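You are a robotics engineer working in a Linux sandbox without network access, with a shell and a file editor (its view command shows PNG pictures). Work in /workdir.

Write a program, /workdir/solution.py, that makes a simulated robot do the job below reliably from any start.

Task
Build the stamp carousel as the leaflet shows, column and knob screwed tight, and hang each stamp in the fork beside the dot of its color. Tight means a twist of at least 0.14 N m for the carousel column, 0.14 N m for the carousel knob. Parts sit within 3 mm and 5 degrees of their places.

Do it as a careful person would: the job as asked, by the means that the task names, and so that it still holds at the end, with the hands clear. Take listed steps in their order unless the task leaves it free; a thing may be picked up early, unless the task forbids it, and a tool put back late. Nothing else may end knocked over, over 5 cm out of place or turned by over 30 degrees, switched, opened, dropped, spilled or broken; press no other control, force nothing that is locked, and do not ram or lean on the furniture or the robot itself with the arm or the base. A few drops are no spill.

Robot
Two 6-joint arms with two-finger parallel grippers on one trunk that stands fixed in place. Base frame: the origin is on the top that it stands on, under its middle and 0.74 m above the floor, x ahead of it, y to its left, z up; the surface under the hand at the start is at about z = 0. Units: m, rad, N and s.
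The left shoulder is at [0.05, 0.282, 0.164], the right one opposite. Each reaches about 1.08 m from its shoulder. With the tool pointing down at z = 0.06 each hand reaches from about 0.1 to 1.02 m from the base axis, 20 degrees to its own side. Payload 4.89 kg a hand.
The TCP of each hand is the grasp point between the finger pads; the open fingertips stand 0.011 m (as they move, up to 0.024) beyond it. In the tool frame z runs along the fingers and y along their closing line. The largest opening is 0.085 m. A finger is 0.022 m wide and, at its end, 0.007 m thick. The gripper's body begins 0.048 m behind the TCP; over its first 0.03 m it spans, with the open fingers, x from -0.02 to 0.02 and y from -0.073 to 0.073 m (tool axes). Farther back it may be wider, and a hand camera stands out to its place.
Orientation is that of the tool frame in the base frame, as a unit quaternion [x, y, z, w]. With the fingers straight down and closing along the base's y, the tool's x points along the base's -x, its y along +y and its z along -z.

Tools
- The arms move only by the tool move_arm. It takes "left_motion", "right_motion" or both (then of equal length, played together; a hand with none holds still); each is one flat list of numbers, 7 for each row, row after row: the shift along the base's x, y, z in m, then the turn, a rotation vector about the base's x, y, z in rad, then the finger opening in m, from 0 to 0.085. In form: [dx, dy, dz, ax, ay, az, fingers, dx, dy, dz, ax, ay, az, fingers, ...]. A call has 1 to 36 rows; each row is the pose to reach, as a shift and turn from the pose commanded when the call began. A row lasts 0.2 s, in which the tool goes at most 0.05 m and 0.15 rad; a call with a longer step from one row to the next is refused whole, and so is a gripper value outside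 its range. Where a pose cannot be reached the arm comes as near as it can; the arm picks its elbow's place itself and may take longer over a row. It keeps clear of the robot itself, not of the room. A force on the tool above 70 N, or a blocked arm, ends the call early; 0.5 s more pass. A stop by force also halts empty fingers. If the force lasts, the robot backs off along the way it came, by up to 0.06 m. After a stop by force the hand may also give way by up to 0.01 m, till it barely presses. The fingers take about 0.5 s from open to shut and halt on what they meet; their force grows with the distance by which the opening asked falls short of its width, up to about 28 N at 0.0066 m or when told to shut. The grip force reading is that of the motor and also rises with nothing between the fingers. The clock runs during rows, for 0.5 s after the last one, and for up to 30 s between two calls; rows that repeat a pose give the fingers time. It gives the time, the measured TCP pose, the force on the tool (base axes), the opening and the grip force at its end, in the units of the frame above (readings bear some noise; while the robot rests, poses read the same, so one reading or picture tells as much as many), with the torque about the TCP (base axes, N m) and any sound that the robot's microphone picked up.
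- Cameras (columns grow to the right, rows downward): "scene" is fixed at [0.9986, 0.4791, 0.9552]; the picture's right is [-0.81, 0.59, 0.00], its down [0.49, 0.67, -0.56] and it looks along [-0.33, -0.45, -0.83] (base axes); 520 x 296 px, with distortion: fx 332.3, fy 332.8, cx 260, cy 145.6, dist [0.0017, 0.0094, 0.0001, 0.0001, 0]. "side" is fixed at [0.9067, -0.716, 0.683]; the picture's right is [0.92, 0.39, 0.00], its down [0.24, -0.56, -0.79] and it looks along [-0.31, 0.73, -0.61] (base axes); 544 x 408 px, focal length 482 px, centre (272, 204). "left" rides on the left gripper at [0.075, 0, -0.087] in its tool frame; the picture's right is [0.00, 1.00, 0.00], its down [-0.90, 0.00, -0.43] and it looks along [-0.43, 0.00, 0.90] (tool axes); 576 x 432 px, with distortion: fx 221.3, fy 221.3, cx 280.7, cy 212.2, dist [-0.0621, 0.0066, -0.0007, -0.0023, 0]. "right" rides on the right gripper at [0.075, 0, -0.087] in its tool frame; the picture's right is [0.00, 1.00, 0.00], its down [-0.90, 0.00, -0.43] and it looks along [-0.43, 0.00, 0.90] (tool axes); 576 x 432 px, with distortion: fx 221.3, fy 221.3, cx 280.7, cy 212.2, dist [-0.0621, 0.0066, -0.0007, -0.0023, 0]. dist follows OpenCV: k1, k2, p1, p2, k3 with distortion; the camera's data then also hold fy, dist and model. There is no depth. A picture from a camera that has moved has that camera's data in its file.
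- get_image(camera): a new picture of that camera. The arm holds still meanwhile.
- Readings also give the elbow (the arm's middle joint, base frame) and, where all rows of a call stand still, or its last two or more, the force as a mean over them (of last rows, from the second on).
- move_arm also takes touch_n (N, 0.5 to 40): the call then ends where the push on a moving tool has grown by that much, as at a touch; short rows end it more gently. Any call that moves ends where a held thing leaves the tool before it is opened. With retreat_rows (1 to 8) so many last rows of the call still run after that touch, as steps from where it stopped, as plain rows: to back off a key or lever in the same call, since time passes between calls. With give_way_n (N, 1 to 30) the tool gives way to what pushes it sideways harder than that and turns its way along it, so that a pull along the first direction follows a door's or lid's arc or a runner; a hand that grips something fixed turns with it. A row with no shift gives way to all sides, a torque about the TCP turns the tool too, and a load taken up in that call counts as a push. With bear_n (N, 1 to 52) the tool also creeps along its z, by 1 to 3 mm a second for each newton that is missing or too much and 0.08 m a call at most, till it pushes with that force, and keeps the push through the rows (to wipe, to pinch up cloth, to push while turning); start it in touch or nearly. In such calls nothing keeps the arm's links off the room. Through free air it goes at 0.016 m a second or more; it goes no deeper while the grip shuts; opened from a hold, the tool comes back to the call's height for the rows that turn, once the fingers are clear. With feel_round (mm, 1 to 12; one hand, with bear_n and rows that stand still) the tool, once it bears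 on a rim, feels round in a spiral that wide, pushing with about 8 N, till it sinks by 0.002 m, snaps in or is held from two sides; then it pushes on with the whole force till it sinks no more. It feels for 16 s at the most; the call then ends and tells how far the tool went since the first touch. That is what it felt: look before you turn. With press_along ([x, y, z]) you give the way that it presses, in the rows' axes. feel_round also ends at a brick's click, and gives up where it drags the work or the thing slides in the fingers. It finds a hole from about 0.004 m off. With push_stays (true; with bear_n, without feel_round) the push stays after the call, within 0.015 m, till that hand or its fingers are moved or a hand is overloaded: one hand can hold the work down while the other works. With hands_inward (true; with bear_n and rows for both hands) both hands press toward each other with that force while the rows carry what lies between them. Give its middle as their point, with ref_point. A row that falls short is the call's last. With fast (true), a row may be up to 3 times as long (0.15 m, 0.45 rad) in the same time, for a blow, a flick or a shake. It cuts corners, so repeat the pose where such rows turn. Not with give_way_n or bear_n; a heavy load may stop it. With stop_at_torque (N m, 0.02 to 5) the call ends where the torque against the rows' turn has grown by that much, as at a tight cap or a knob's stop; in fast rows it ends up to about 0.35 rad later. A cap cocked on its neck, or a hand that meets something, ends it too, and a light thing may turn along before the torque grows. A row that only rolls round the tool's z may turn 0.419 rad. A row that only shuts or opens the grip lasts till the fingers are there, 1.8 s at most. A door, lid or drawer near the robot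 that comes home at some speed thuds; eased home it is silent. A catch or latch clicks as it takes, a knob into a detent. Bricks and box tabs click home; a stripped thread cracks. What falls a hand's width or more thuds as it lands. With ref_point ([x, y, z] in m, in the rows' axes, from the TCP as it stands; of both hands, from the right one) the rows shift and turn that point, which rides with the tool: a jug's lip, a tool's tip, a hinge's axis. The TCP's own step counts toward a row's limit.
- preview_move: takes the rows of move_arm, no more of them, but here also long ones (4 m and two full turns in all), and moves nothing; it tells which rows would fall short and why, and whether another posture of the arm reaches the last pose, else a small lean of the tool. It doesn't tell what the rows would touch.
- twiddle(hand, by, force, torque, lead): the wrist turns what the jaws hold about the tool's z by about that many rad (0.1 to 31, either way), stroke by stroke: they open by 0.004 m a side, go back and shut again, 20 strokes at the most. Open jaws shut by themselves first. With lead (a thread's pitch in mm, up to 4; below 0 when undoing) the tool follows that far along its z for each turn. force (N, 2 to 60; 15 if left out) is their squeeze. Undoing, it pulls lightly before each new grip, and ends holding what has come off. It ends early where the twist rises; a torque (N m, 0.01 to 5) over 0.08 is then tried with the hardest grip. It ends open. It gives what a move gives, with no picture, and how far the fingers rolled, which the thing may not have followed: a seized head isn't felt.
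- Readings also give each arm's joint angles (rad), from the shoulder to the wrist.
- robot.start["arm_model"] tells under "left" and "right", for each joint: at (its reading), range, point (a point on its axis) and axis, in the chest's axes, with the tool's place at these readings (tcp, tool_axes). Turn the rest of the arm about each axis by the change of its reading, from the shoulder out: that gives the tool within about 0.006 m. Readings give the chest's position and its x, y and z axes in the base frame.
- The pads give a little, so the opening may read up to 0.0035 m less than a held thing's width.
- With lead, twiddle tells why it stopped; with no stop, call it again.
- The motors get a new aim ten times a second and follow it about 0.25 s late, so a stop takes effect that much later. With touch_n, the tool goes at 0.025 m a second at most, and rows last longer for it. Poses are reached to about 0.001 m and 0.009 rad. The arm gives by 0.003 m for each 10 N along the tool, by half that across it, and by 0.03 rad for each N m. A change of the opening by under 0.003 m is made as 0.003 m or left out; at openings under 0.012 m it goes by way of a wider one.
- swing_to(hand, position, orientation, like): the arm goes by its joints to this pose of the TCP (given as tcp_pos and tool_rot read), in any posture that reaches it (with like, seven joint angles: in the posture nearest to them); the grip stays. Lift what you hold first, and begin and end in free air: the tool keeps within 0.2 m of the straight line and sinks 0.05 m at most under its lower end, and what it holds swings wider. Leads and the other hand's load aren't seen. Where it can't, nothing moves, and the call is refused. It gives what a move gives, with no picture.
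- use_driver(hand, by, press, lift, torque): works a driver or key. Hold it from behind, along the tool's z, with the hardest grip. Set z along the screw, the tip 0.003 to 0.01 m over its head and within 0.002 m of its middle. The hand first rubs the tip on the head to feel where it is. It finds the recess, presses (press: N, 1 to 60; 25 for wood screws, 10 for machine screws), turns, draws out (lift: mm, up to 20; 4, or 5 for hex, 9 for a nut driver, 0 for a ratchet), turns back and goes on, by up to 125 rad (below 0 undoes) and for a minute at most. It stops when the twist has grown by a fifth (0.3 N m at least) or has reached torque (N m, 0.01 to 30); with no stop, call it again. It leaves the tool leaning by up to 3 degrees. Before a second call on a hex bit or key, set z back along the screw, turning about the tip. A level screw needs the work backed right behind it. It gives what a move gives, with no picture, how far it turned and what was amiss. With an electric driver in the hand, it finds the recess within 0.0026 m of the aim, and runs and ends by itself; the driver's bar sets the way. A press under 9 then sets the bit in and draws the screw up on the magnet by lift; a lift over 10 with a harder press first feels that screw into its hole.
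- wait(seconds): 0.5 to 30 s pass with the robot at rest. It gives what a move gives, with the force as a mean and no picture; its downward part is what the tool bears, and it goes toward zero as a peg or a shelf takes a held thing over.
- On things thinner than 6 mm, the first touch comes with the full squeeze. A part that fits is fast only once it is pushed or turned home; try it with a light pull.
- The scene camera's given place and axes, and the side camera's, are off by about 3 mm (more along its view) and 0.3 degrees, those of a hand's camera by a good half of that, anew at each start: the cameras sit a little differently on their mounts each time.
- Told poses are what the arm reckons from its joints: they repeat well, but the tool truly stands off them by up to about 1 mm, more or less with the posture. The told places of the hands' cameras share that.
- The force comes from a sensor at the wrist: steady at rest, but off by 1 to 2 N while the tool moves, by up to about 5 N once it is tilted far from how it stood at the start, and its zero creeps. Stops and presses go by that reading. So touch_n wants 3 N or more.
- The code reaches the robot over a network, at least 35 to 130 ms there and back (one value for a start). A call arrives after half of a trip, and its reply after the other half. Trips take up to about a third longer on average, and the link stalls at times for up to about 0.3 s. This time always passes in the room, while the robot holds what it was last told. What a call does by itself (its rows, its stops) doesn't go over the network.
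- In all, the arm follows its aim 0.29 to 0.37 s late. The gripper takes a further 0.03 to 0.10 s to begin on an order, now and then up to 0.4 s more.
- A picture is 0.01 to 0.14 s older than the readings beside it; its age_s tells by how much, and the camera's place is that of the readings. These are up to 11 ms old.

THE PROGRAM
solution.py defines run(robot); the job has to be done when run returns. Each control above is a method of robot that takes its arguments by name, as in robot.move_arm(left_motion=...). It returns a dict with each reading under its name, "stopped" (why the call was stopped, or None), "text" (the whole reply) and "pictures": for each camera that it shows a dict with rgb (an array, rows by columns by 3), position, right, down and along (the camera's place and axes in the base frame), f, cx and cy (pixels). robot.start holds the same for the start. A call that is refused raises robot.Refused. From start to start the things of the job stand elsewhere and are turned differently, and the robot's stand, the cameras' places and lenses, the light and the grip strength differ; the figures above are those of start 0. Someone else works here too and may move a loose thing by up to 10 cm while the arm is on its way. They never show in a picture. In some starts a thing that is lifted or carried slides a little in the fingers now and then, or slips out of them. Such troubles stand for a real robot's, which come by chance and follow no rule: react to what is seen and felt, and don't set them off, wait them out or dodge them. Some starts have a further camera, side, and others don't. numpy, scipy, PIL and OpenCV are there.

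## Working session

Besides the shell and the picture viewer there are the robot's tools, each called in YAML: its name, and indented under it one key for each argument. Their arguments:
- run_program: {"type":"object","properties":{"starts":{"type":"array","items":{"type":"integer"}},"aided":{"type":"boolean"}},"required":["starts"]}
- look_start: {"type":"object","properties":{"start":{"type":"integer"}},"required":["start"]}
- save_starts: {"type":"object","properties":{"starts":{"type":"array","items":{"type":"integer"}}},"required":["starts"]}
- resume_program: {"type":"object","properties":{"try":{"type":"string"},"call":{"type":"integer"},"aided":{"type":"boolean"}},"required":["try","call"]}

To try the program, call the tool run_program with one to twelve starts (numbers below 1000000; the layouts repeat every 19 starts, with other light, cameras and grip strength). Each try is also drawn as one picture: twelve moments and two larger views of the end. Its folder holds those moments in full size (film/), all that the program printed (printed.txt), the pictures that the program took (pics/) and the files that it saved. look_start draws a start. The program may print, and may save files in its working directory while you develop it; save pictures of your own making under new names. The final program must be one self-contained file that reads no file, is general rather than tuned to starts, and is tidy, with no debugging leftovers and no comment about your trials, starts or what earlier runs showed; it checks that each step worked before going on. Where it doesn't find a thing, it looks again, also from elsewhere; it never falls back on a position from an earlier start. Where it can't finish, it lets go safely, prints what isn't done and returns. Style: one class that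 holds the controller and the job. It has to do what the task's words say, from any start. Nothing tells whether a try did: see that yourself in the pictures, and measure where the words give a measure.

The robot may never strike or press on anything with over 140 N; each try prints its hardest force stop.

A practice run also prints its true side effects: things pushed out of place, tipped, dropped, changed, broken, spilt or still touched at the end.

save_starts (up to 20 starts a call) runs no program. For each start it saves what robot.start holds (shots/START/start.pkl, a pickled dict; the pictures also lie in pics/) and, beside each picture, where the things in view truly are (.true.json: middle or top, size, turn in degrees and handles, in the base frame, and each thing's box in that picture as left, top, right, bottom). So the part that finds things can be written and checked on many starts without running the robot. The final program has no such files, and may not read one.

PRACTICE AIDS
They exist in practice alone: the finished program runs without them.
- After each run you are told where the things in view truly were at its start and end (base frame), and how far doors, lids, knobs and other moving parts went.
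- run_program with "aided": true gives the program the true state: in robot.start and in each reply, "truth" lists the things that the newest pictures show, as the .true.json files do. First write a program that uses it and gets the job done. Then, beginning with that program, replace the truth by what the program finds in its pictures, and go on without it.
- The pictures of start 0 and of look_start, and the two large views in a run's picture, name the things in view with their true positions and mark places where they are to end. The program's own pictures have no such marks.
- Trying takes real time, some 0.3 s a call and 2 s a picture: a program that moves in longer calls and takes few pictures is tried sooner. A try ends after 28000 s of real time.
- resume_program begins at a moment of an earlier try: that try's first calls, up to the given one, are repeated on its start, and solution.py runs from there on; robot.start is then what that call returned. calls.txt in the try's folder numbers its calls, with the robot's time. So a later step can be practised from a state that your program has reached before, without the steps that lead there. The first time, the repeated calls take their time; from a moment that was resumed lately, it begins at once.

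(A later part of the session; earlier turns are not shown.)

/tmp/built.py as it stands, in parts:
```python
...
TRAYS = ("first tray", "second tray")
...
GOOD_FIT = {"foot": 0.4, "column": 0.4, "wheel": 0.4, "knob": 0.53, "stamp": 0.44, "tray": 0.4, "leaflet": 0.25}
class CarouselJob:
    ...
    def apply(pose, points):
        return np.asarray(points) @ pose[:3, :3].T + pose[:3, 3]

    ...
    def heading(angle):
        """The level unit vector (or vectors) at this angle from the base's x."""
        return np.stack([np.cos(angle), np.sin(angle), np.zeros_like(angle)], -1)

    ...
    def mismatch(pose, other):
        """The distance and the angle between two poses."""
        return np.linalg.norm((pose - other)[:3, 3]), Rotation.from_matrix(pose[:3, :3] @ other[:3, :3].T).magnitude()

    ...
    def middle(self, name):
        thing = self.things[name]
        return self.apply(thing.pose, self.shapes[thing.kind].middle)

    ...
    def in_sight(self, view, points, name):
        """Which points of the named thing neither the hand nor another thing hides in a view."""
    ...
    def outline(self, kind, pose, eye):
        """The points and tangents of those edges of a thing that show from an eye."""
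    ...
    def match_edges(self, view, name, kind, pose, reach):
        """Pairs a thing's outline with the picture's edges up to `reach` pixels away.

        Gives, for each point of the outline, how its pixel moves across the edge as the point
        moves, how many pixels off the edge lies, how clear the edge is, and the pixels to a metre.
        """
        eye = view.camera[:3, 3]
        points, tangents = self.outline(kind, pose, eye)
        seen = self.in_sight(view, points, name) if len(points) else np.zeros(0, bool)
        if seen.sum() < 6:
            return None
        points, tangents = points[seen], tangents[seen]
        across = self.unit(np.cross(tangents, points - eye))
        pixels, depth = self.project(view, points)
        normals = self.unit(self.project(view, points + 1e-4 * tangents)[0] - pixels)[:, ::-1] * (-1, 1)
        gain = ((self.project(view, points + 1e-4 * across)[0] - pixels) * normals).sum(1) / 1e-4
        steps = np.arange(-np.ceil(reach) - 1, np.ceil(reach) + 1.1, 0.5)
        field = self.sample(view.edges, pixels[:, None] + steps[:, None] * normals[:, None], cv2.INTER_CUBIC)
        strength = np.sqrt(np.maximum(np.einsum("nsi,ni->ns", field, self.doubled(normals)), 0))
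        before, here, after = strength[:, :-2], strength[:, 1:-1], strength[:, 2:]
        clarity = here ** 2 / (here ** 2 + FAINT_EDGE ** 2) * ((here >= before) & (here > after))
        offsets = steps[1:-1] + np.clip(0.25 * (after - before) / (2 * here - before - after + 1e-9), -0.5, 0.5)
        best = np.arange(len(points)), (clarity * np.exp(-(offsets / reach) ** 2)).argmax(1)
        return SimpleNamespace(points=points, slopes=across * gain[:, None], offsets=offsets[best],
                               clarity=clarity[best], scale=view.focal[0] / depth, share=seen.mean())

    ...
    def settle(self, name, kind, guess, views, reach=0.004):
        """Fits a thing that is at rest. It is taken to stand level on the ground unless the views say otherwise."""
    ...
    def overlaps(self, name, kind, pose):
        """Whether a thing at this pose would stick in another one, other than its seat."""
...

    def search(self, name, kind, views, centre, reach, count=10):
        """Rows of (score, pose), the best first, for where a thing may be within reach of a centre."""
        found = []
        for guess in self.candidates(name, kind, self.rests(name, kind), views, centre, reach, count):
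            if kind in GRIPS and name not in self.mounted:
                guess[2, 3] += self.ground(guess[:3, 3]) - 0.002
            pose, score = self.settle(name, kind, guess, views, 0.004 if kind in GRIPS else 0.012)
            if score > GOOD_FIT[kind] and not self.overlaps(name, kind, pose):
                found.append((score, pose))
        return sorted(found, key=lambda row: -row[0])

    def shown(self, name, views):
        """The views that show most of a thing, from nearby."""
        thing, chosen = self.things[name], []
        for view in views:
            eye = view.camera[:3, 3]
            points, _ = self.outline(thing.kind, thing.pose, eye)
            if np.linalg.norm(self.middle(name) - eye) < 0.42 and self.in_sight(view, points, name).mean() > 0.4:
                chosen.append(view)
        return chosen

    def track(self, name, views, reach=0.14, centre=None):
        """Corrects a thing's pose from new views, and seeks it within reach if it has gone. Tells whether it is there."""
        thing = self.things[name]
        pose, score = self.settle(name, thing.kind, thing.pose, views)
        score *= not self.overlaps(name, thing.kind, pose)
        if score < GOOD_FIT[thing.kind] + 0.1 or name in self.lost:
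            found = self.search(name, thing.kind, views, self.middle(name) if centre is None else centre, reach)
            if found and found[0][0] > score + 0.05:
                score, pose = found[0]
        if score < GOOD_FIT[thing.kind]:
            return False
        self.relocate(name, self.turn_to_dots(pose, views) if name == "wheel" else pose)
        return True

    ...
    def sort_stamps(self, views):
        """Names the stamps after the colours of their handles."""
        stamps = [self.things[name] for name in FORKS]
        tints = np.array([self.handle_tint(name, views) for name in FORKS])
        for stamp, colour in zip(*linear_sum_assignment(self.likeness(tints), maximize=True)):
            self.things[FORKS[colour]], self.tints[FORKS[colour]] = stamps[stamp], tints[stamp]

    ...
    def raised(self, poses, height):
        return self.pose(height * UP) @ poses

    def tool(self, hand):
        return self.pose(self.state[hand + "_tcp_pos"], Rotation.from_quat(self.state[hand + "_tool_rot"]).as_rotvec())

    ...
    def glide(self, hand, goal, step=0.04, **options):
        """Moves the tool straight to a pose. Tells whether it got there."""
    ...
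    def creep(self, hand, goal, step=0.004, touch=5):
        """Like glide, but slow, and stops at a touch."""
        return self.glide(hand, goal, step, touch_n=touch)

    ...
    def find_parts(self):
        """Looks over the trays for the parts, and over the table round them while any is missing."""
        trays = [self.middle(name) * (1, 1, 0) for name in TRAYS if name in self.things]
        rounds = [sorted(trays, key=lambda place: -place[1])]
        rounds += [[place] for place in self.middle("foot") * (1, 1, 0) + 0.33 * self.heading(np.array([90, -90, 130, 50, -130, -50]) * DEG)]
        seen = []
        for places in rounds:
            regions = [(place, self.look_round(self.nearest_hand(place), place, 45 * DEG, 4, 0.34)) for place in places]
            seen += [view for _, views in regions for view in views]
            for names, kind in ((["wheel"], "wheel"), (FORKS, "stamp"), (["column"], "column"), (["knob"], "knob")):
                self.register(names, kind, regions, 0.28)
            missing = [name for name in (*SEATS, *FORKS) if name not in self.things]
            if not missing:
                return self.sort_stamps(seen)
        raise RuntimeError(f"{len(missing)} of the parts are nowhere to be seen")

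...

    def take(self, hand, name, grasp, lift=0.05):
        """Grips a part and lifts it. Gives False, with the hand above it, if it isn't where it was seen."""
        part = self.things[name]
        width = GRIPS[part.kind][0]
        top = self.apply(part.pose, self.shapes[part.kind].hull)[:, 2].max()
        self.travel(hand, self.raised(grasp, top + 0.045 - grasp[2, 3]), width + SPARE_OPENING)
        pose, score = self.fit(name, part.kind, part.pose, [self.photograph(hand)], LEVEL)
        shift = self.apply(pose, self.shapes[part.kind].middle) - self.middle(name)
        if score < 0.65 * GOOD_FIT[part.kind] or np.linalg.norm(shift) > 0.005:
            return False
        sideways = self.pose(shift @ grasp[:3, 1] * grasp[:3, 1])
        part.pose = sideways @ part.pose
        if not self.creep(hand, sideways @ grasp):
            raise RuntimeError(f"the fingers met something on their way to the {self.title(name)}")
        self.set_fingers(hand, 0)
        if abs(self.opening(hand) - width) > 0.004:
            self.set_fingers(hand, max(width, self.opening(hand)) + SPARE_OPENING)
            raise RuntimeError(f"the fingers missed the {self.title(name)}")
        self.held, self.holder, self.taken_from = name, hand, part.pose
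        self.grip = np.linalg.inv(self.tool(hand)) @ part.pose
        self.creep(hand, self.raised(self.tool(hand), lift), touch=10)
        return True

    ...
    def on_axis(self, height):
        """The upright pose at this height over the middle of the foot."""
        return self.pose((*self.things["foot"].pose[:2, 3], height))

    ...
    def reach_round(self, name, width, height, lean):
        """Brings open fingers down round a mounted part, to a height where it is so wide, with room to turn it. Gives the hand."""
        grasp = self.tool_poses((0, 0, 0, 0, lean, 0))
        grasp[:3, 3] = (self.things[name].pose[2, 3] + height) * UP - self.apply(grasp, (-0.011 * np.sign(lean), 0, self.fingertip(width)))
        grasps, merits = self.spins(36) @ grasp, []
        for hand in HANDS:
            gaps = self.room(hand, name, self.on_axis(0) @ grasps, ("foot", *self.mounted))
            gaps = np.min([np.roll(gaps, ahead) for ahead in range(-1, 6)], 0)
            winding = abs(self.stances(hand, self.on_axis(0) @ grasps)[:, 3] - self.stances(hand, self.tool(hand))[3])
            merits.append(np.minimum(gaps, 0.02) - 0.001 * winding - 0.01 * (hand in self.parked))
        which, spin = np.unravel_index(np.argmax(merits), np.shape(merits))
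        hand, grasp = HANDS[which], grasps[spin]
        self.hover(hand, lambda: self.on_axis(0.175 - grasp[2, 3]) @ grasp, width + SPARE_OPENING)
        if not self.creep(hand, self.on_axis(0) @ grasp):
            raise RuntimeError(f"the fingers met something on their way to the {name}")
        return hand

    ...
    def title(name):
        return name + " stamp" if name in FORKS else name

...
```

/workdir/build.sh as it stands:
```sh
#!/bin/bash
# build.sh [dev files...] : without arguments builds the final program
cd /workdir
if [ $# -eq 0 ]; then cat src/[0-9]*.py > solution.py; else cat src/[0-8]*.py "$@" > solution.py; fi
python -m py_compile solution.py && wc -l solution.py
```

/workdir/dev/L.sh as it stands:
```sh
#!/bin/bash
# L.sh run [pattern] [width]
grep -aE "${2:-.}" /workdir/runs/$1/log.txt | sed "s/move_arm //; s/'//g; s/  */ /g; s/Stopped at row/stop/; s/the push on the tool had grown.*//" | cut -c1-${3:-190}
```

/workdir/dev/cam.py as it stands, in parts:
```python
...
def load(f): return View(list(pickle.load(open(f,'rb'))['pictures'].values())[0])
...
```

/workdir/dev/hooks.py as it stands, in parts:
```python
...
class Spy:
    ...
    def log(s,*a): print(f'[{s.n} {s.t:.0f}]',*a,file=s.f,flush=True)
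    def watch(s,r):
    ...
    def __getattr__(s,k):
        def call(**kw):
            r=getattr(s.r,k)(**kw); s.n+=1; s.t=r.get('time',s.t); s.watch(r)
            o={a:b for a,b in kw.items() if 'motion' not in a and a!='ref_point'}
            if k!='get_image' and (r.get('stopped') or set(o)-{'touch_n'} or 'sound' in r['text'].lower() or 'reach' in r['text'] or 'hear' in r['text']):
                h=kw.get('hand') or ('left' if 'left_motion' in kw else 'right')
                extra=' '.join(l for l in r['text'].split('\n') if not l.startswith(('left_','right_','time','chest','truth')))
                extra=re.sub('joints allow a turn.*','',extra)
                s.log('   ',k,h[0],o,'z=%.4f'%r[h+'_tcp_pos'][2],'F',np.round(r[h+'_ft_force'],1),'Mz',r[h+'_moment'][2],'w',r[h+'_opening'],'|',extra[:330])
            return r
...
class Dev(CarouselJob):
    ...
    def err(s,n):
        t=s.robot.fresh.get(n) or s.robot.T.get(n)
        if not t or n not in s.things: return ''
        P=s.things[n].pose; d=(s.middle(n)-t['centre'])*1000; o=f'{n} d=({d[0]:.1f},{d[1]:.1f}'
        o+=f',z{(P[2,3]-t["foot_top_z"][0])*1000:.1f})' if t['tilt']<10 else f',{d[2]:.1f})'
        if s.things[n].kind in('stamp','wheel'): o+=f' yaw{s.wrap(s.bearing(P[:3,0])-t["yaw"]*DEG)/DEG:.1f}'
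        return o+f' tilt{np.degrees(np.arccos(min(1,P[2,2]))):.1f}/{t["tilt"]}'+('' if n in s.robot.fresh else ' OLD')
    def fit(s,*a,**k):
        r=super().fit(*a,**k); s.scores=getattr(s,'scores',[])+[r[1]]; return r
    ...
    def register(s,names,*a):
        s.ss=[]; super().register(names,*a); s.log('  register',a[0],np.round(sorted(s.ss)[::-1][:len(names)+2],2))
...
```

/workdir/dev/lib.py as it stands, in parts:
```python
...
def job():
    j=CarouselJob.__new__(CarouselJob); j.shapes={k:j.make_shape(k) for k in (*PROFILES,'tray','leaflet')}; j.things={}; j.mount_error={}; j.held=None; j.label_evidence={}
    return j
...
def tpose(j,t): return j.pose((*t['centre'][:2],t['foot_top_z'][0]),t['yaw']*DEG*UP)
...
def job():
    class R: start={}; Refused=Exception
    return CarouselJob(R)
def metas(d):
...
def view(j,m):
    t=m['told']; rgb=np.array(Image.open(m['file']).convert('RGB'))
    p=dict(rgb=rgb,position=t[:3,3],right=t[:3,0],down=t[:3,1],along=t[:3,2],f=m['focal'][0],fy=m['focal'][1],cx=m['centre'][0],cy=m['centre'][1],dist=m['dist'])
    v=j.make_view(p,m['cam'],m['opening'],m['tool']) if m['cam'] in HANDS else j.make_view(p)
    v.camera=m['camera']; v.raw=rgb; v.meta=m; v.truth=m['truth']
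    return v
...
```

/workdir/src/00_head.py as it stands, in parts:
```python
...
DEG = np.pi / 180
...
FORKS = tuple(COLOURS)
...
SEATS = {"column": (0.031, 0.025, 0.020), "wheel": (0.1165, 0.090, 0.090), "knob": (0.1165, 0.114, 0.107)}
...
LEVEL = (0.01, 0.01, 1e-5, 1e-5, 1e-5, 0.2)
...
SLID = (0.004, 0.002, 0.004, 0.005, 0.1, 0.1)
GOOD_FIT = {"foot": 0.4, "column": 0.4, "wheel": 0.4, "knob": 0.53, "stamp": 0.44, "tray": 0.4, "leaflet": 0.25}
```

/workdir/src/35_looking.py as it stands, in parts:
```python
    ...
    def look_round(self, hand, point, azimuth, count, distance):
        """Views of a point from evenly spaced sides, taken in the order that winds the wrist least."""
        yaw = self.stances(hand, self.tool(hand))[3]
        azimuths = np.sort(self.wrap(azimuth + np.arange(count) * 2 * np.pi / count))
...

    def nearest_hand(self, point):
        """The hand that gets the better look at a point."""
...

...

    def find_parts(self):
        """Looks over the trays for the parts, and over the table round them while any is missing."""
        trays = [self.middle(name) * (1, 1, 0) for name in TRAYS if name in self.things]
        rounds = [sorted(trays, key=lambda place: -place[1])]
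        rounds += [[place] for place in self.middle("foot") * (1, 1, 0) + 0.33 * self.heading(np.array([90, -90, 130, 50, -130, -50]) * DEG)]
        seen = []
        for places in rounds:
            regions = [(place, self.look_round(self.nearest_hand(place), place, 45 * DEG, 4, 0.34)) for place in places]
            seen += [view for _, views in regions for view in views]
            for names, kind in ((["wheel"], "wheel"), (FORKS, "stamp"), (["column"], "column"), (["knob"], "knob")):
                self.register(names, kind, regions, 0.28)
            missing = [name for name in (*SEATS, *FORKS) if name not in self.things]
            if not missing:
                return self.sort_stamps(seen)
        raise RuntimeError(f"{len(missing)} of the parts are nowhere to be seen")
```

View /tmp/m.png

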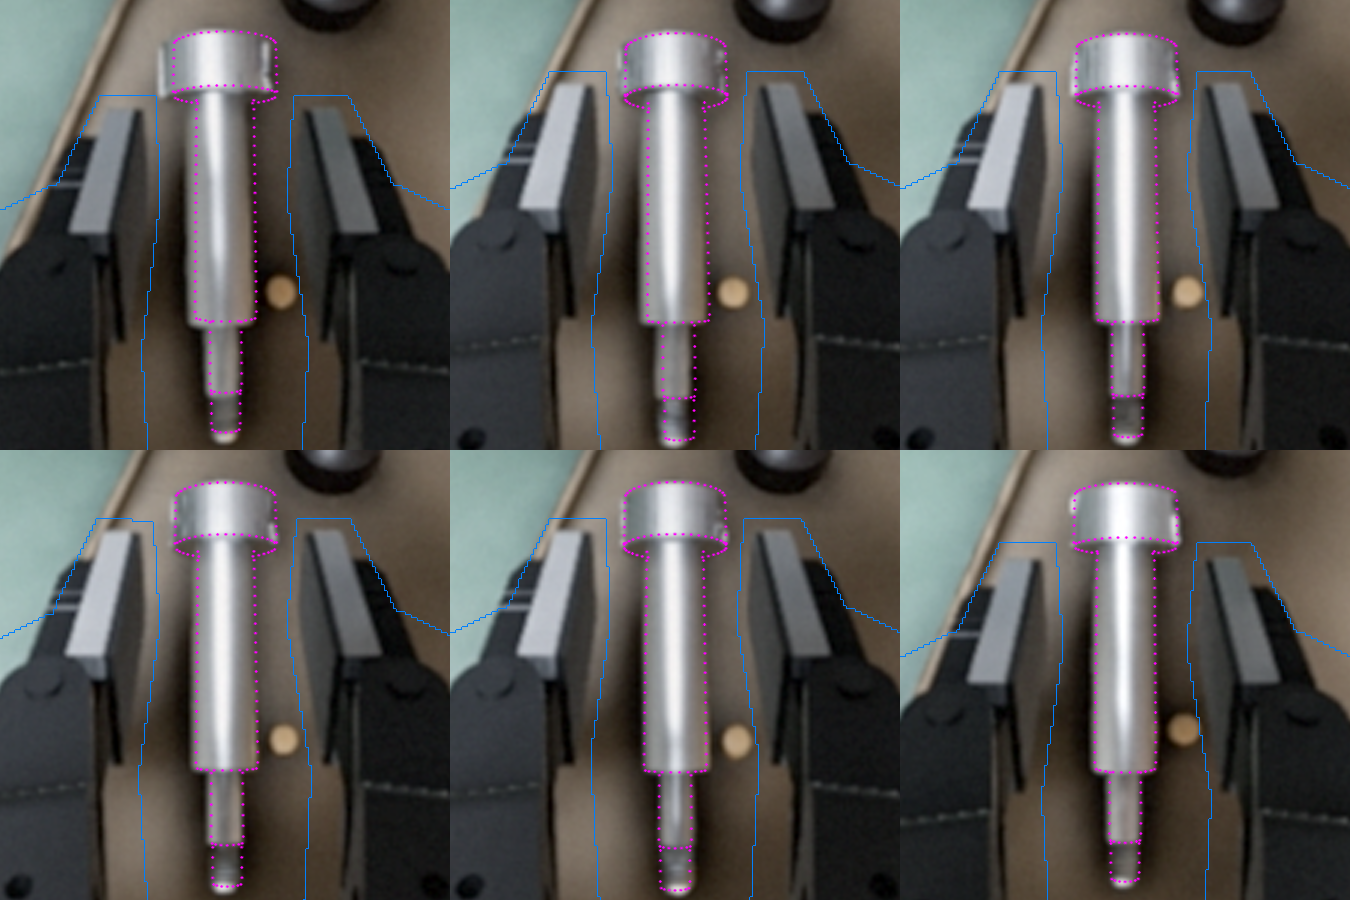

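```bash
cd /workdir/dev && cat > t37.py <<'E'
from lib import *
j=job()
for d in sys.argv[1:]:
    M=metas(d); V=[view(j,m) for m in M[:5]]; T=M[-1]['known']; j.things={}; j.mounted=[]
    L=j.search(None,'leaflet',V,(.35,0),.45); j.things['leaflet']=SimpleNamespace(kind='leaflet',pose=L[0][1]); o=d[9:]
    for kind,names in (('tray',('stamp tray','wheel tray')),('foot',('foot',))):
        o+=' '+kind
        for s,P in j.search(None,kind,V,(.35,0),.5,12)[:len(names)+1]:
            e=min(np.linalg.norm(P[:2,3]-T[n]['centre'][:2]) for n in names)
            sh=[(m.share if m else 0) for m in (j.match_edges(v,None,kind,P,2) for v in V)]
            o+=f" {s:.2f}/{max(sh):.1f}/{sum(sh):.1f}"+('' if e<.02 else f'!{P[:2,3].round(2)}')
    print(o,flush=True)
E
python t37.py 018_start5{7,8,9} 018_start6{0,1,2} > /tmp/a.txt & python t37.py 018_start6{3,4,5,6,7,8} > /tmp/b.txt; wait; cat /tmp/a.txt /tmp/b.txt
```

```text
57 tray 0.79/0.3/0.9![0.16 0.  ] 0.77/0.3/0.7![ 0.13 -0.02] 0.71/1.0/3.2 foot 0.96/0.1/0.1![-0.05  0.03] 0.61/1.0/4.0
58 tray 0.65/0.5/1.4![ 0.19 -0.14] 0.59/1.0/3.5 0.54/1.0/3.9 foot 0.69/1.0/3.9
59 tray 0.60/1.0/3.9 0.55/1.0/4.0 foot 0.65/1.0/3.9 0.41/1.0/1.4![ 0.07 -0.42]
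60 tray 0.67/1.0/3.4 0.66/0.5/1.2![ 0.16 -0.01] 0.54/1.0/3.8 foot 0.47/1.0/3.4
61 tray 0.70/1.0/3.9 0.68/1.0/4.0 0.48/1.0/3.8![ 0.59 -0.17] foot 0.60/1.0/3.6
62 tray 0.87/0.3/0.3![ 0.09 -0.08] 0.70/1.0/3.9 0.63/1.0/3.6 foot 0.68/1.0/3.5
63 tray 0.77/0.2/0.8![ 0.18 -0.  ] 0.72/1.0/3.8 0.61/1.0/3.2 foot 0.68/1.0/4.3
64 tray 0.56/1.0/4.3 0.49/1.0/4.1 0.42/1.0/3.9![ 0.59 -0.19] foot 0.63/1.0/3.7
65 tray 0.65/1.0/3.6 0.57/0.5/1.0![ 0.85 -0.5 ] 0.57/1.0/4.1 foot 0.64/1.0/3.8
66 tray 0.69/1.0/3.8 0.59/1.0/3.4 0.46/1.0/3.3![0.54 0.47] foot 0.67/1.0/4.4
67 tray 0.70/1.0/3.2 0.59/1.0/3.8 0.44/1.0/3.1![ 0.59 -0.25] foot 0.76/0.1/0.1![ 0.1  -0.22] 0.64/1.0/3.8
68 tray 0.61/1.0/3.9 0.60/1.0/3.6 0.42/1.0/2.2![ 0.61 -0.49] foot 0.71/1.0/3.4
```

```bash
cd /workdir && python - <<'E'
def sub(f,a,b,n=1):
    s=open(f).read(); assert s.count(a)>=1,(f,a); open(f,'w').write(s.replace(a,b) if n==0 else s.replace(a,b,n))
R='src/25_recognition.py'
sub(R,'''            if score > GOOD_FIT[kind] and not self.overlaps(name, kind, pose):
                found.append((score, pose))
''','''            score *= min(1.0, 2 * np.mean([self.share_seen(name, kind, pose, view) for view in views]))
            if score > GOOD_FIT[kind] and not self.overlaps(name, kind, pose):
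                found.append((score, pose))
''')
s=open(R).read(); i=s.index('    def shown('); k=s.index('    def track(')
s=s[:i]+'''    def shown(self, name, views):
        """The views that show most of a thing, from nearby."""
        thing = self.things[name]
        return [view for view in views if np.linalg.norm(self.middle(name) - view.camera[:3, 3]) < 0.42
                and self.share_seen(name, thing.kind, thing.pose, view) > 0.4]

'''+s[k:]
s=s.replace('''    def search(''','''    def share_seen(self, name, kind, pose, view):
        points, _ = self.outline(kind, pose, view.camera[:3, 3])
        return self.in_sight(view, points, name).mean() if len(points) else 0.0

    def search(''')
open(R,'w').write(s)
sub('src/20_vision.py','scale=view.focal[0] / depth, share=seen.mean())','scale=view.focal[0] / depth)')
sub('src/35_looking.py','(["column"], "column"), (["knob"], "knob"))','(["knob"], "knob"), (["column"], "column"))')
sub('src/40_handling.py','''        if not self.creep(hand, sideways @ grasp):
            raise RuntimeError(f"the fingers met something on their way to the {self.title(name)}")
''','''        self.come_down(hand, name, sideways @ grasp)
''')
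sub('src/40_handling.py','''    def take(''','''    def come_down(self, hand, name, grasp):
        """Brings open fingers down round a part, to a pose or till just above what it rests on."""
        if not self.creep(hand, grasp):
            if self.mismatch(self.tool(hand), grasp)[0] > 0.004:
                raise RuntimeError(f"the fingers met something on their way to the {self.title(name)}")
            self.glide(hand, self.raised(self.tool(hand), 0.002))

    def take(''')
sub('src/50_job.py','''        if not self.creep(hand, self.on_axis(0) @ grasp):
            raise RuntimeError(f"the fingers met something on their way to the {name}")
''','''        self.come_down(hand, name, self.on_axis(0) @ grasp)
''')
E
cd dev && cat > mkcol.py <<'E'
from lib import *
j=job(); os.makedirs('/tmp/sv',exist_ok=True)
for d in sys.argv[1:]:
    M=metas(d); F=[m for m in M if 'find_parts' in m['tag']]
    T=F[-1]['known']; t=T['column']
    if t['tilt']<20: continue
    c=np.array(T['stamp tray']['centre'])*(1,1,0); c2=np.array(T['wheel tray']['centre'])*(1,1,0)
    after=[m for m in M if 'column' in m['things'] and 'find_parts' not in m['tag']]
    things={n:(k,p) for n,(k,p) in after[0]['things'].items() if k not in('column','tray')}
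    for n,tn in zip(TRAYS,('stamp tray','wheel tray')): things[n]=('tray',tpose(j,T[tn]))
    G=[F[i:i+4] for i in range(0,len(F),4)]; near=lambda c:min(G,key=lambda g:np.linalg.norm(np.mean([m['camera'][:2,3] for m in g],0)-c[:2]))
    close=[m for m in after if 'locate' in m['tag'] and 'fetch' in m['tag']][:2]
    pickle.dump((things,[(c,near(c)),(c2,near(c2))],close,t),open(f'/tmp/sv/{d}.pkl','wb'))
E
rm /tmp/survey.pkl; python mkcol.py $(cd ../runs; ls -d 015* 018*); cat > t38.py <<'E'
from lib import *
import built
j=job(); built.GOOD_FIT['column']=.1
for f in sys.argv[1:]:
    things,R,close,t=pickle.load(open(f,'rb')); j.things={n:SimpleNamespace(kind=k,pose=p) for n,(k,p) in things.items()}; j.mounted=[]
    o=f[-15:-4]; tr=[]; fl=[]
    for c,ms in R+[(np.array(t['centre']),close)]:
        V=[view(j,m) for m in ms]; F=j.search(None,'column',V,c,.28 if len(ms)>2 else .14,11); tr=[];fl=[]
        for s,P in F:
            P2,s2=j.settle(None,'column',P,V); mid=j.apply(P2,j.shapes['column'].middle); e=np.linalg.norm((mid-t['centre'])[:2])
            (tr if e<.008 else fl if e>.03 else []).append((s,s2,mid))
        o+=' |'+''.join(f' T{s:.2f}>{s2:.2f}' for s,s2,_ in tr[:1])+''.join(f' F{s:.2f}>{s2:.2f}{m.round(2)}' for s,s2,m in fl[:1])
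    print(o,flush=True)
E
ls /tmp/sv/*.pkl | xargs -P2 -n7 python t38.py
```

```text
/015_start0 | T0.50>0.50 F0.31>0.31[0.78 0.28 0.01] | F0.25>0.26[ 0.62 -0.36  0.01] | T0.57>0.57 F0.28>0.28[0.43 0.37 0.01]
018_start62 | T0.43>0.43 F0.27>0.27[0.45 0.41 0.01] | F0.26>0.28[ 0.69 -0.19  0.01] | T0.43>0.44 F0.23>0.23[0.55 0.42 0.05]
015_start44 | T0.43>0.43 F0.25>0.25[0.68 0.23 0.02] | F0.31>0.31[ 0.27 -0.12  0.01] | T0.43>0.43 F0.25>0.27[0.47 0.19 0.03]
018_start63 | T0.51>0.51 F0.30>0.30[0.77 0.29 0.02] | F0.33>0.33[ 0.77 -0.27  0.02] | T0.54>0.54 F0.26>0.26[0.42 0.37 0.02]
015_start48 | T0.49>0.49 F0.27>0.28[0.42 0.24 0.01] | F0.32>0.33[ 0.3  -0.19  0.02] | T0.47>0.47 F0.29>0.27[0.45 0.39 0.01]
018_start64 | T0.50>0.50 F0.31>0.31[0.77 0.28 0.02] | F0.25>0.24[ 0.49 -0.16  0.05] | T0.54>0.54 F0.28>0.31[0.61 0.19 0.02]
018_start66 | T0.55>0.55 F0.31>0.33[0.73 0.22 0.02] | F0.33>0.33[ 0.67 -0.27  0.01] | T0.68>0.68 F0.25>0.25[0.35 0.3  0.02]
018_start67 | T0.52>0.52 F0.28>0.28[0.42 0.24 0.01] | F0.23>0.23[ 0.66 -0.32  0.02] | T0.57>0.57 F0.29>0.34[0.3  0.16 0.01]
018_start68 | T0.50>0.50 F0.29>0.29[0.78 0.27 0.02] | F0.27>0.27[ 0.65 -0.33  0.01] | T0.58>0.58 F0.29>0.29[0.57 0.41 0.01]Traceback (most recent call last):
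  File "/workdir/dev/t38.py", line 8, in <module>
    V=[view(j,m) for m in ms]; F=j.search(None,'column',V,c,.28 if len(ms)>2 else .14,11); tr=[];fl=[]
                                 ~~~~~~~~^^^^^^^^^^^^^^^^^^^^^^^^^^^^^^^^^^^^^^^^^^^^^^^^
  File "/tmp/built.py", line 527, in search
    for guess in self.candidates(name, kind, self.rests(name, kind), views, centre, reach, count):
                 ~~~~~~~~~~~~~~~^^^^^^^^^^^^^^^^^^^^^^^^^^^^^^^^^^^^^^^^^^^^^^^^^^^^^^^^^^^^^^^^^
  File "/tmp/built.py", line 452, in candidates
    maps[level] = self.edge_map(name, views, grid, level * 0.004, cell)
                  ~~~~~~~~~~~~~^^^^^^^^^^^^^^^^^^^^^^^^^^^^^^^^^^^^^^^^
  File "/tmp/built.py", line 434, in edge_map
    total[near] *= (self.distances(thing.kind, thing.pose, points[near]) > 0.006)[:, None]
    ~~~~~^^^^^^
TypeError: 'int' object is not subscriptable
```

```bash
cd /workdir && python - <<'E'
def sub(f,a,b,n=1):
    s=open(f).read(); assert s.count(a)>=1,(f,a); open(f,'w').write(s.replace(a,b) if n==0 else s.replace(a,b,n))
sub('src/00_head.py','"column": 0.4,','"column": 0.37,')
L='src/35_looking.py'
s=open(L).read(); i=s.index('    def find_parts(')
s=s[:i]+'''    def find_parts(self):
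        """Looks over the trays for the parts, and over the table round them while any is missing."""
        trays = sorted((self.middle(name) * (1, 1, 0) for name in TRAYS if name in self.things), key=lambda place: -place[1])
        round_foot = self.middle("foot") * (1, 1, 0) + 0.33 * self.heading(np.array([90, -90, 130, 50, -130, -50]) * DEG)
        seen = []
        for places in (trays, *round_foot[:, None]):
            regions = [(place, self.look_round(self.nearest_hand(place), place, 45 * DEG, 4, 0.34)) for place in places]
            seen += [view for _, views in regions for view in views]
            self.register(TRAYS, "tray", regions, 0.2)
            for name in set(TRAYS) & set(self.things):
                self.things[name].pose = self.fit(name, "tray", self.things[name].pose, self.shown(name, seen), LEVEL, 0.008)[0]
            for names, kind in ((["wheel"], "wheel"), (FORKS, "stamp"), (["knob"], "knob"), (["column"], "column")):
                self.register(names, kind, regions, 0.28)
            missing = [name for name in (*SEATS, *FORKS) if name not in self.things]
            if not missing:
                return self.sort_stamps(seen)
        raise RuntimeError(f"{len(missing)} of the parts are nowhere to be seen")
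'''
open(L,'w').write(s)
sub('dev/hooks.py',"s.t=r.get('time',s.t); s.watch(r)","s.t=r.get('time',s.t)\n            try: s.watch(r)\n            except Exception as e: s.log('hook',repr(e))")
sub('dev/hooks.py',"        t=s.robot.fresh.get(n) or s.robot.T.get(n)\n        if not t or n not in s.things: return ''\n","        if n not in s.things: return ''\n        t=s.robot.fresh.get(n) or s.robot.T.get(n)\n        if n in TRAYS: t=min([t for k,t in s.robot.T.items() if 'tray' in k] or [None],key=lambda t:t and np.linalg.norm(s.middle(n)-t['centre']))\n        if not t: return ''\n")
E
./build.sh dev/hooks.py
```

```text
1572 solution.py
```

run_program:
  starts: [57,60,61,63]
  aided: true

```text
start 57: the program ran to its end; ended at 1328 s after 490 calls; force stops 0; side effects: none; picture: runs/019_start57/film.png
truly, at the start (base frame, m): carousel foot middle [0.512, 0.052, 0.016], turned 146.0 degrees; carousel wheel middle [0.496, -0.25, 0.012], turned 109.0 degrees; paid stamp middle [0.57, 0.32, 0.038], turned -28.0 degrees; copy stamp middle [0.63, -0.321, 0.038], turned 77.0 degrees; draft stamp middle [0.632, 0.391, 0.038], turned 131.0 degrees; posted stamp middle [0.632, -0.176, 0.038], turned 104.0 degrees; entered stamp middle [0.568, 0.223, 0.038], turned 86.0 degrees; overdue stamp middle [0.648, 0.226, 0.038], turned 102.0 degrees; filed stamp middle [0.585, 0.463, 0.034], turned -16.0 degrees; void stamp middle [0.645, 0.3, 0.038], turned 94.0 degrees; carousel column middle [0.456, 0.303, 0.014], turned -145.0 degrees; carousel knob middle [0.46, 0.382, 0.014], turned 87.0 degrees; wheel tray middle [0.531, -0.25, 0.006], turned 89.0 degrees; stamp tray middle [0.55, 0.297, 0.007], turned 92.0 degrees
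truly, at the end (base frame, m): carousel foot middle [0.51, 0.051, 0.016], turned 146.0 degrees; carousel wheel middle [0.51, 0.051, 0.098], turned 87.0 degrees; paid stamp middle [0.576, 0.047, 0.087], turned 87.0 degrees; copy stamp middle [0.56, 0.095, 0.087], turned 131.0 degrees; draft stamp middle [0.514, 0.118, 0.087], turned 177.0 degrees; posted stamp middle [0.465, 0.1, 0.087], turned -139.0 degrees; entered stamp middle [0.442, 0.056, 0.087], turned -94.0 degrees; overdue stamp middle [0.46, 0.006, 0.087], turned -48.0 degrees; filed stamp middle [0.506, -0.015, 0.087], turned -3.0 degrees; void stamp middle [0.553, 0.003, 0.087], turned 42.0 degrees; carousel column middle [0.51, 0.051, 0.068], turned -67.0 degrees; carousel knob middle [0.51, 0.051, 0.117], turned 83.0 degrees; stamp tray middle [0.55, 0.297, 0.007], turned 92.0 degrees
Setback: the carousel isn't where it was.
The carousel is built and all stamps hang in their forks.

start 60: the program ran to its end; ended at 1429 s after 562 calls; force stops 0; side effects: none; picture: runs/019_start60/film.png
truly, at the start (base frame, m): carousel foot middle [0.519, 0.061, 0.016], turned -179.0 degrees; carousel wheel middle [0.514, -0.21, 0.012], turned 114.0 degrees; paid stamp middle [0.565, 0.3, 0.038], turned 97.0 degrees; copy stamp middle [0.654, -0.27, 0.038], turned 82.0 degrees; draft stamp middle [0.643, 0.348, 0.038], turned -18.0 degrees; posted stamp middle [0.644, -0.126, 0.038], turned 109.0 degrees; entered stamp middle [0.565, 0.225, 0.038], turned 84.0 degrees; overdue stamp middle [0.645, 0.225, 0.038], turned 100.0 degrees; filed stamp middle [0.477, 0.468, 0.034], turned 115.0 degrees; void stamp middle [0.621, 0.292, 0.038], turned -17.0 degrees; carousel column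 middle [0.452, 0.318, 0.017], turned -171.0 degrees; carousel knob middle [0.498, 0.376, 0.014], turned -135.0 degrees; stamp tray middle [0.55, 0.3, 0.007], turned 90.0 degrees; wheel tray middle [0.549, -0.207, 0.006], turned 94.0 degrees
truly, at the end (base frame, m): carousel foot middle [0.523, 0.069, 0.016], turned -177.0 degrees; carousel wheel middle [0.522, 0.069, 0.098], turned 140.0 degrees; paid stamp middle [0.565, 0.119, 0.087], turned 140.0 degrees; copy stamp middle [0.517, 0.134, 0.087], turned -174.0 degrees; draft stamp middle [0.471, 0.111, 0.087], turned -129.0 degrees; posted stamp middle [0.457, 0.063, 0.087], turned -85.0 degrees; entered stamp middle [0.48, 0.018, 0.087], turned -40.0 degrees; overdue stamp middle [0.529, 0.003, 0.087], turned 5.0 degrees; filed stamp middle [0.573, 0.026, 0.087], turned 50.0 degrees; void stamp middle [0.589, 0.074, 0.087], turned 95.0 degrees; carousel column middle [0.523, 0.069, 0.068], turned -19.0 degrees; carousel knob middle [0.523, 0.069, 0.117], turned -125.0 degrees; stamp tray middle [0.55, 0.3, 0.007], turned 90.0 degrees
The carousel is built and all stamps hang in their forks.

start 61: the program ran to its end; ended at 1315 s after 487 calls; force stops 0; side effects: none; picture: runs/019_start61/film.png
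truly, at the start (base frame, m): carousel foot middle [0.546, 0.061, 0.016], turned 80.0 degrees; carousel wheel middle [0.493, -0.175, 0.012], turned 112.0 degrees; paid stamp middle [0.568, 0.289, 0.038], turned 133.0 degrees; copy stamp middle [0.631, -0.241, 0.038], turned 80.0 degrees; draft stamp middle [0.518, 0.46, 0.034], turned 157.0 degrees; posted stamp middle [0.626, -0.096, 0.038], turned 107.0 degrees; entered stamp middle [0.565, 0.225, 0.038], turned 84.0 degrees; overdue stamp middle [0.645, 0.225, 0.038], turned 100.0 degrees; filed stamp middle [0.586, 0.366, 0.038], turned 126.0 degrees; void stamp middle [0.641, 0.315, 0.038], turned -97.0 degrees; carousel column middle [0.475, 0.3, 0.052], turned 90.0 degrees; carousel knob middle [0.455, 0.363, 0.014], turned -22.0 degrees; stamp tray middle [0.55, 0.3, 0.007], turned 90.0 degrees; wheel tray middle [0.528, -0.174, 0.006], turned 92.0 degrees; carousel leaflet middle [0.211, 0.007, 0.133], turned 74.0 degrees
truly, at the end (base frame, m): carousel foot middle [0.545, 0.061, 0.016], turned 78.0 degrees; carousel wheel middle [0.545, 0.061, 0.098], turned 88.0 degrees; paid stamp middle [0.612, 0.059, 0.087], turned 88.0 degrees; copy stamp middle [0.593, 0.108, 0.087], turned 133.0 degrees; draft stamp middle [0.547, 0.128, 0.087], turned 178.0 degrees; posted stamp middle [0.499, 0.11, 0.087], turned -136.0 degrees; entered stamp middle [0.478, 0.063, 0.087], turned -92.0 degrees; overdue stamp middle [0.496, 0.015, 0.087], turned -46.0 degrees; filed stamp middle [0.543, -0.006, 0.087], turned -2.0 degrees; void stamp middle [0.591, 0.013, 0.087], turned 43.0 degrees; carousel column middle [0.545, 0.061, 0.068], turned 93.0 degrees; carousel knob middle [0.545, 0.061, 0.117], turned -17.0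 degrees
Setback: the carousel isn't where it was.
Setback: the carousel isn't where it was.
The carousel is built and all stamps hang in their forks.

start 63: the program ran to its end; ended at 1495 s after 717 calls; force stops 0; side effects: none; picture: runs/019_start63/film.png
truly, at the start (base frame, m): carousel foot middle [0.502, 0.06, 0.016], turned -119.0 degrees; carousel wheel middle [0.503, -0.237, 0.012], turned 131.0 degrees; paid stamp middle [0.545, 0.288, 0.038], turned 117.0 degrees; copy stamp middle [0.654, -0.255, 0.038], turned 99.0 degrees; draft stamp middle [0.645, 0.375, 0.038], turned 94.0 degrees; posted stamp middle [0.603, -0.119, 0.038], turned 126.0 degrees; entered stamp middle [0.565, 0.225, 0.038], turned 84.0 degrees; overdue stamp middle [0.645, 0.225, 0.038], turned 100.0 degrees; filed stamp middle [0.534, 0.466, 0.034], turned 96.0 degrees; void stamp middle [0.649, 0.288, 0.038], turned -95.0 degrees; carousel column middle [0.487, 0.294, 0.014], turned 105.0 degrees; carousel knob middle [0.455, 0.402, 0.014], turned 159.0 degrees; stamp tray middle [0.55, 0.3, 0.007], turned 90.0 degrees; wheel tray middle [0.536, -0.225, 0.006], turned 111.0 degrees; carousel leaflet middle [0.234, 0.086, 0.133], turned 90.0 degrees
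truly, at the end (base frame, m): carousel foot middle [0.501, 0.061, 0.016], turned -121.0 degrees; carousel wheel middle [0.501, 0.061, 0.098], turned 127.0 degrees; paid stamp middle [0.545, 0.288, 0.038], turned 117.0 degrees; copy stamp middle [0.654, -0.255, 0.038], turned 99.0 degrees; draft stamp middle [0.645, 0.375, 0.038], turned 94.0 degrees; posted stamp middle [0.603, -0.119, 0.038], turned 126.0 degrees; entered stamp middle [0.565, 0.225, 0.038], turned 84.0 degrees; overdue stamp middle [0.645, 0.225, 0.038], turned 100.0 degrees; filed stamp middle [0.534, 0.466, 0.034], turned 96.0 degrees; void stamp middle [0.649, 0.288, 0.038], turned -95.0 degrees; carousel column middle [0.501, 0.061, 0.069], turned -163.0 degrees; carousel knob middle [0.652, 0.121, 0.01], turned 168.0 degrees; stamp tray middle [0.55, 0.3, 0.007], turned 90.0 degrees
Setback: the carousel isn't where it was.
Setback: the carousel isn't where it was.
Setback: the foot can't be made out.
Setback: the foot can't be made out.
Setback: the foot can't be made out.
Setback: the carousel isn't where it was.
Setback: the foot can't be made out.
Not done: mounting the knob, hanging the red stamp, hanging the yellow stamp, hanging the white stamp, hanging the purple stamp, hanging the blue stamp, hanging the green stamp, hanging the orange stamp, hanging the black stamp, the last check.
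```

```bash
cd /workdir; dev/L.sh 019_start63 | awk '/STEP mount column/{f=1} f' | sed 's/^\[\([0-9]*\) [0-9]*\]/\1/' | head -85 | cut -c1-250
```

```text
60 STEP mount column
66 track column True 2 0.55 mv0.8 column d=(-1.5,0.2,0.7) tilt96.0/95
66 take left column [26. 0.] room 0.0048
73 took True [0.62] 0.016
73 put_down
77 grip [0.65 0.67] [0.1 0.1 0.1] [ 0. -0.1 0. ] column d=(-1.8,0.1,0.4) tilt95.9/95
79 l {touch_n: 4} z=0.0271 F [-0.1 0. 1. ] Mz 0.02 w 0.016 | left 
88 track column True 2 0.75 mv3.0 column d=(-0.8,2.4,-0.1) tilt97.2/95
88 take right column [26. 45.] room 0.0211
94 took True [0.67] 0.016
94 put_down
96 grip [0.66 0.7 ] [-0.4 0.8 0.5] [-0. 0. 0.] column d=(-0.6,1.0,z1.0) tilt0.2/2
98 r {touch_n: 4} z=0.0517 F [1.3 0.2 0.2] Mz 0.07 w 0.016 | right 
106 track column True 2 0.68 mv2.5 column d=(-0.2,2.4,z-0.0) tilt0.0/0
106 take right column [143. 0.] room 0.04
113 took True [0.69] 0.016
117 grip [0.74 0.75] [ 0.3 -1.1 -0. ] [-0.1 -0.2 0. ] column d=(0.3,1.3,z0.1) tilt0.2/0
117 track foot True 1 0.91 mv0.2 foot d=(-0.4,1.6,z0.0) tilt0.0/0
119 r {touch_n: 4} z=0.0858 F [-0.5 0. -0.4] Mz 0.0 w 0.016 | right 
120 r {bear_n: 3} z=0.0857 F [ 2. -2.1 1.8] Mz 0.04 w 0.016 | right 
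121 r {touch_n: 3} z=0.0857 F [ 3. -1.5 -0.7] Mz 0.03 w 0.016 | right 
121 thread True z=0.0251 -> 0.0250 column d=(0.6,1.9,z0.1) tilt0.3/0
123 screw_in column
125 track foot True 1 0.92 mv1.2 foot d=(0.5,2.3,z0.0) tilt0.0/0
127 twiddle r {hand: right, by: 18, force: 20, torque: 0.1, lead: 1.25} z=0.0819 F [ 0.3 0.4 -0.2] Mz 0.0 w 0.0248 | fingers rolled: 17.994 strokes: 7
128 twiddle r {hand: right, by: 18, force: 20, torque: 0.1, lead: 1.25} z=0.0802 F [ 0.3 1.3 -0.1] Mz 0.01 w 0.0248 | fingers rolled: 5.69 strokes: 4 stopped: the twist at the wrist ro
129 tighten column
132 track foot True 1 0.73 mv1.1 foot d=(0.3,2.6,z-0.0) tilt0.0/0
135 r {stop_at_torque: 0.23} z=0.0480 F [1.8 0. 1.5] Mz -0.17 w 0.026 | right 
137 STEP mount wheel
143 track wheel True 2 0.88 mv0.1 wheel d=(0.6,2.0,z-0.0) yaw-0.3 tilt0.0/0
143 take right wheel [-124. 0.] room 0.0175
150 took True [0.87] 0.026
154 grip [0.29 0.4 ] [0. 0. 0.] [-0. 0. 0.] wheel d=(0.8,2.2,z0.9) yaw8.1 tilt0.1/0
154 track foot True 1 0.41 [0.25 0.24] mv1.6 foot d=(-0.4,2.0,z-0.0) tilt0.0/0
156 r {touch_n: 4} z=0.1370 F [ 0.6 0.5 -2. ] Mz 0.01 w 0.026 | right 
157 r {bear_n: 8, feel_round: 4} z=0.1200 F [0.5 0.2 1.2] Mz 0.02 w 0.026 | right 
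158 r {touch_n: 4} z=0.1200 F [0.5 0. 1. ] Mz 0.02 w 0.026 | right 
160 STEP mount knob
167 track knob True 2 0.81 mv1.1 knob d=(-1.1,1.3,z0.0) tilt0.0/0
167 take left knob [-83. 45.] room 0.0069
174 took True [0.69] 0.0295
174 put_down
176 grip [0.68 0.83] [-2.3 -1.5 3.8] [0. 0.8 1.9] knob d=(-1.2,1.2,z-4.4) tilt1.8/0
178 l {touch_n: 4} z=0.0303 F [-0.1 -1.5 2.1] Mz 0.03 w 0.0295 | left 
186 track knob True 2 0.80 mv1.2 knob d=(-0.8,-0.1,z0.0) tilt0.0/0
186 take left knob [87. 0.] room 0.0153
192 took True [0.93] 0.0295
196 grip [0.66 0.74] [-1.1 1.1 -0. ] [-0. 0. -0.] knob d=(-1.3,1.0,z0.3) tilt0.3/0
196 track foot False 1 0.35 [0.22 0.16] mv0.0 foot d=(-0.4,2.0,z-0.0) tilt0.0/0
196 SETBACK RuntimeError("the carousel isnt where it was")
196 recover
197 put_down
200 grip [0.7 0.75] [ 0.1 -0.2 -0. ] [0. 0. 0.] knob d=(-1.6,1.0,z0.3) tilt0.3/0
202 l {touch_n: 4} z=0.0263 F [ 0.4 -0.9 1.3] Mz 0.02 w 0.0295 | left 
211 track foot False 2 0.32 [0.28 0.24] mv0.0 foot d=(-0.4,2.0,z-0.0) tilt0.0/0
211 seek foot
219 track foot True 4 0.48 [0.22 0.17] mv2.3 foot d=(-1.1,-0.2,z-0.0) tilt0.0/0
224 track foot False 2 0.34 [0.28 0.22] mv0.0 foot d=(-1.1,-0.2,z-0.0) tilt0.0/0
224 seek foot
232 track foot True 4 0.47 [0.24 0.17] mv0.1 foot d=(-1.2,-0.3,z-0.0) tilt0.0/0
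240 track foot False 4 0.37 [0.2 0.2] mv0.0 foot d=(-1.2,-0.3,z-0.0) tilt0.0/0
240 seek foot
248 track foot True 4 0.48 [0.24 0.17] mv0.1 foot d=(-1.2,-0.2,z-0.0) tilt0.0/0
260 track foot False 6 0.38 [0.17 0.17] mv0.0 foot d=(-1.2,-0.2,z-0.0) tilt0.0/0
260 seek foot
268 track foot True 4 0.46 [0.23 0.17] mv0.2 foot d=(-1.1,-0.1,z-0.0) tilt0.0/0
280 track foot True 6 0.40 [0.17 0.16] mv0.2 foot d=(-1.0,-0.2,z-0.0) tilt0.0/0
280 STEP mount knob
286 track foot True 2 0.74 mv3.1 foot d=(0.3,2.5,z-0.0) tilt0.0/0
286 track knob True 2 0.91 mv1.6 knob d=(-0.1,2.0,z0.0) tilt0.0/0
286 take right knob [91. 0.] room 0.017
293 took True [0.66] 0.0295
297 grip [0.87 0.94] [-0.2 -0.3 0. ] [ 0. 0. -0.] knob d=(-0.4,2.9,z-0.4) tilt0.2/0
297 track foot False 1 0.38 [0.22 0.22] mv0.0 foot d=(0.3,2.5,z-0.0) tilt0.0/0
297 SETBACK RuntimeError("the carousel isnt where it was")
297 recover
298 put_down
301 grip [0.79 0.81] [ 0.3 -0.1 -0. ] [ 0. -0. -0.] knob d=(0.5,2.6,z0.0) tilt0.5/0
303 r {touch_n: 4} z=0.0259 F [ 0.6 0.9 -0.2] Mz 0.01 w 0.0295 | right 
313 track foot False 2 0.37 [0.26 0.25] mv0.0 foot d=(0.1,2.3,z-0.0) tilt0.0/0
313 seek foot
321 track foot True 4 0.48 [0.23 0.17] mv2.8 foot d=(-1.1,-0.3,z-0.0) tilt0.0/0
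326 track foot False 2 0.32 [0.27 0.22] mv0.0 foot d=(-1.1,-0.3,z-0.0) tilt0.0/0
326 seek foot
```

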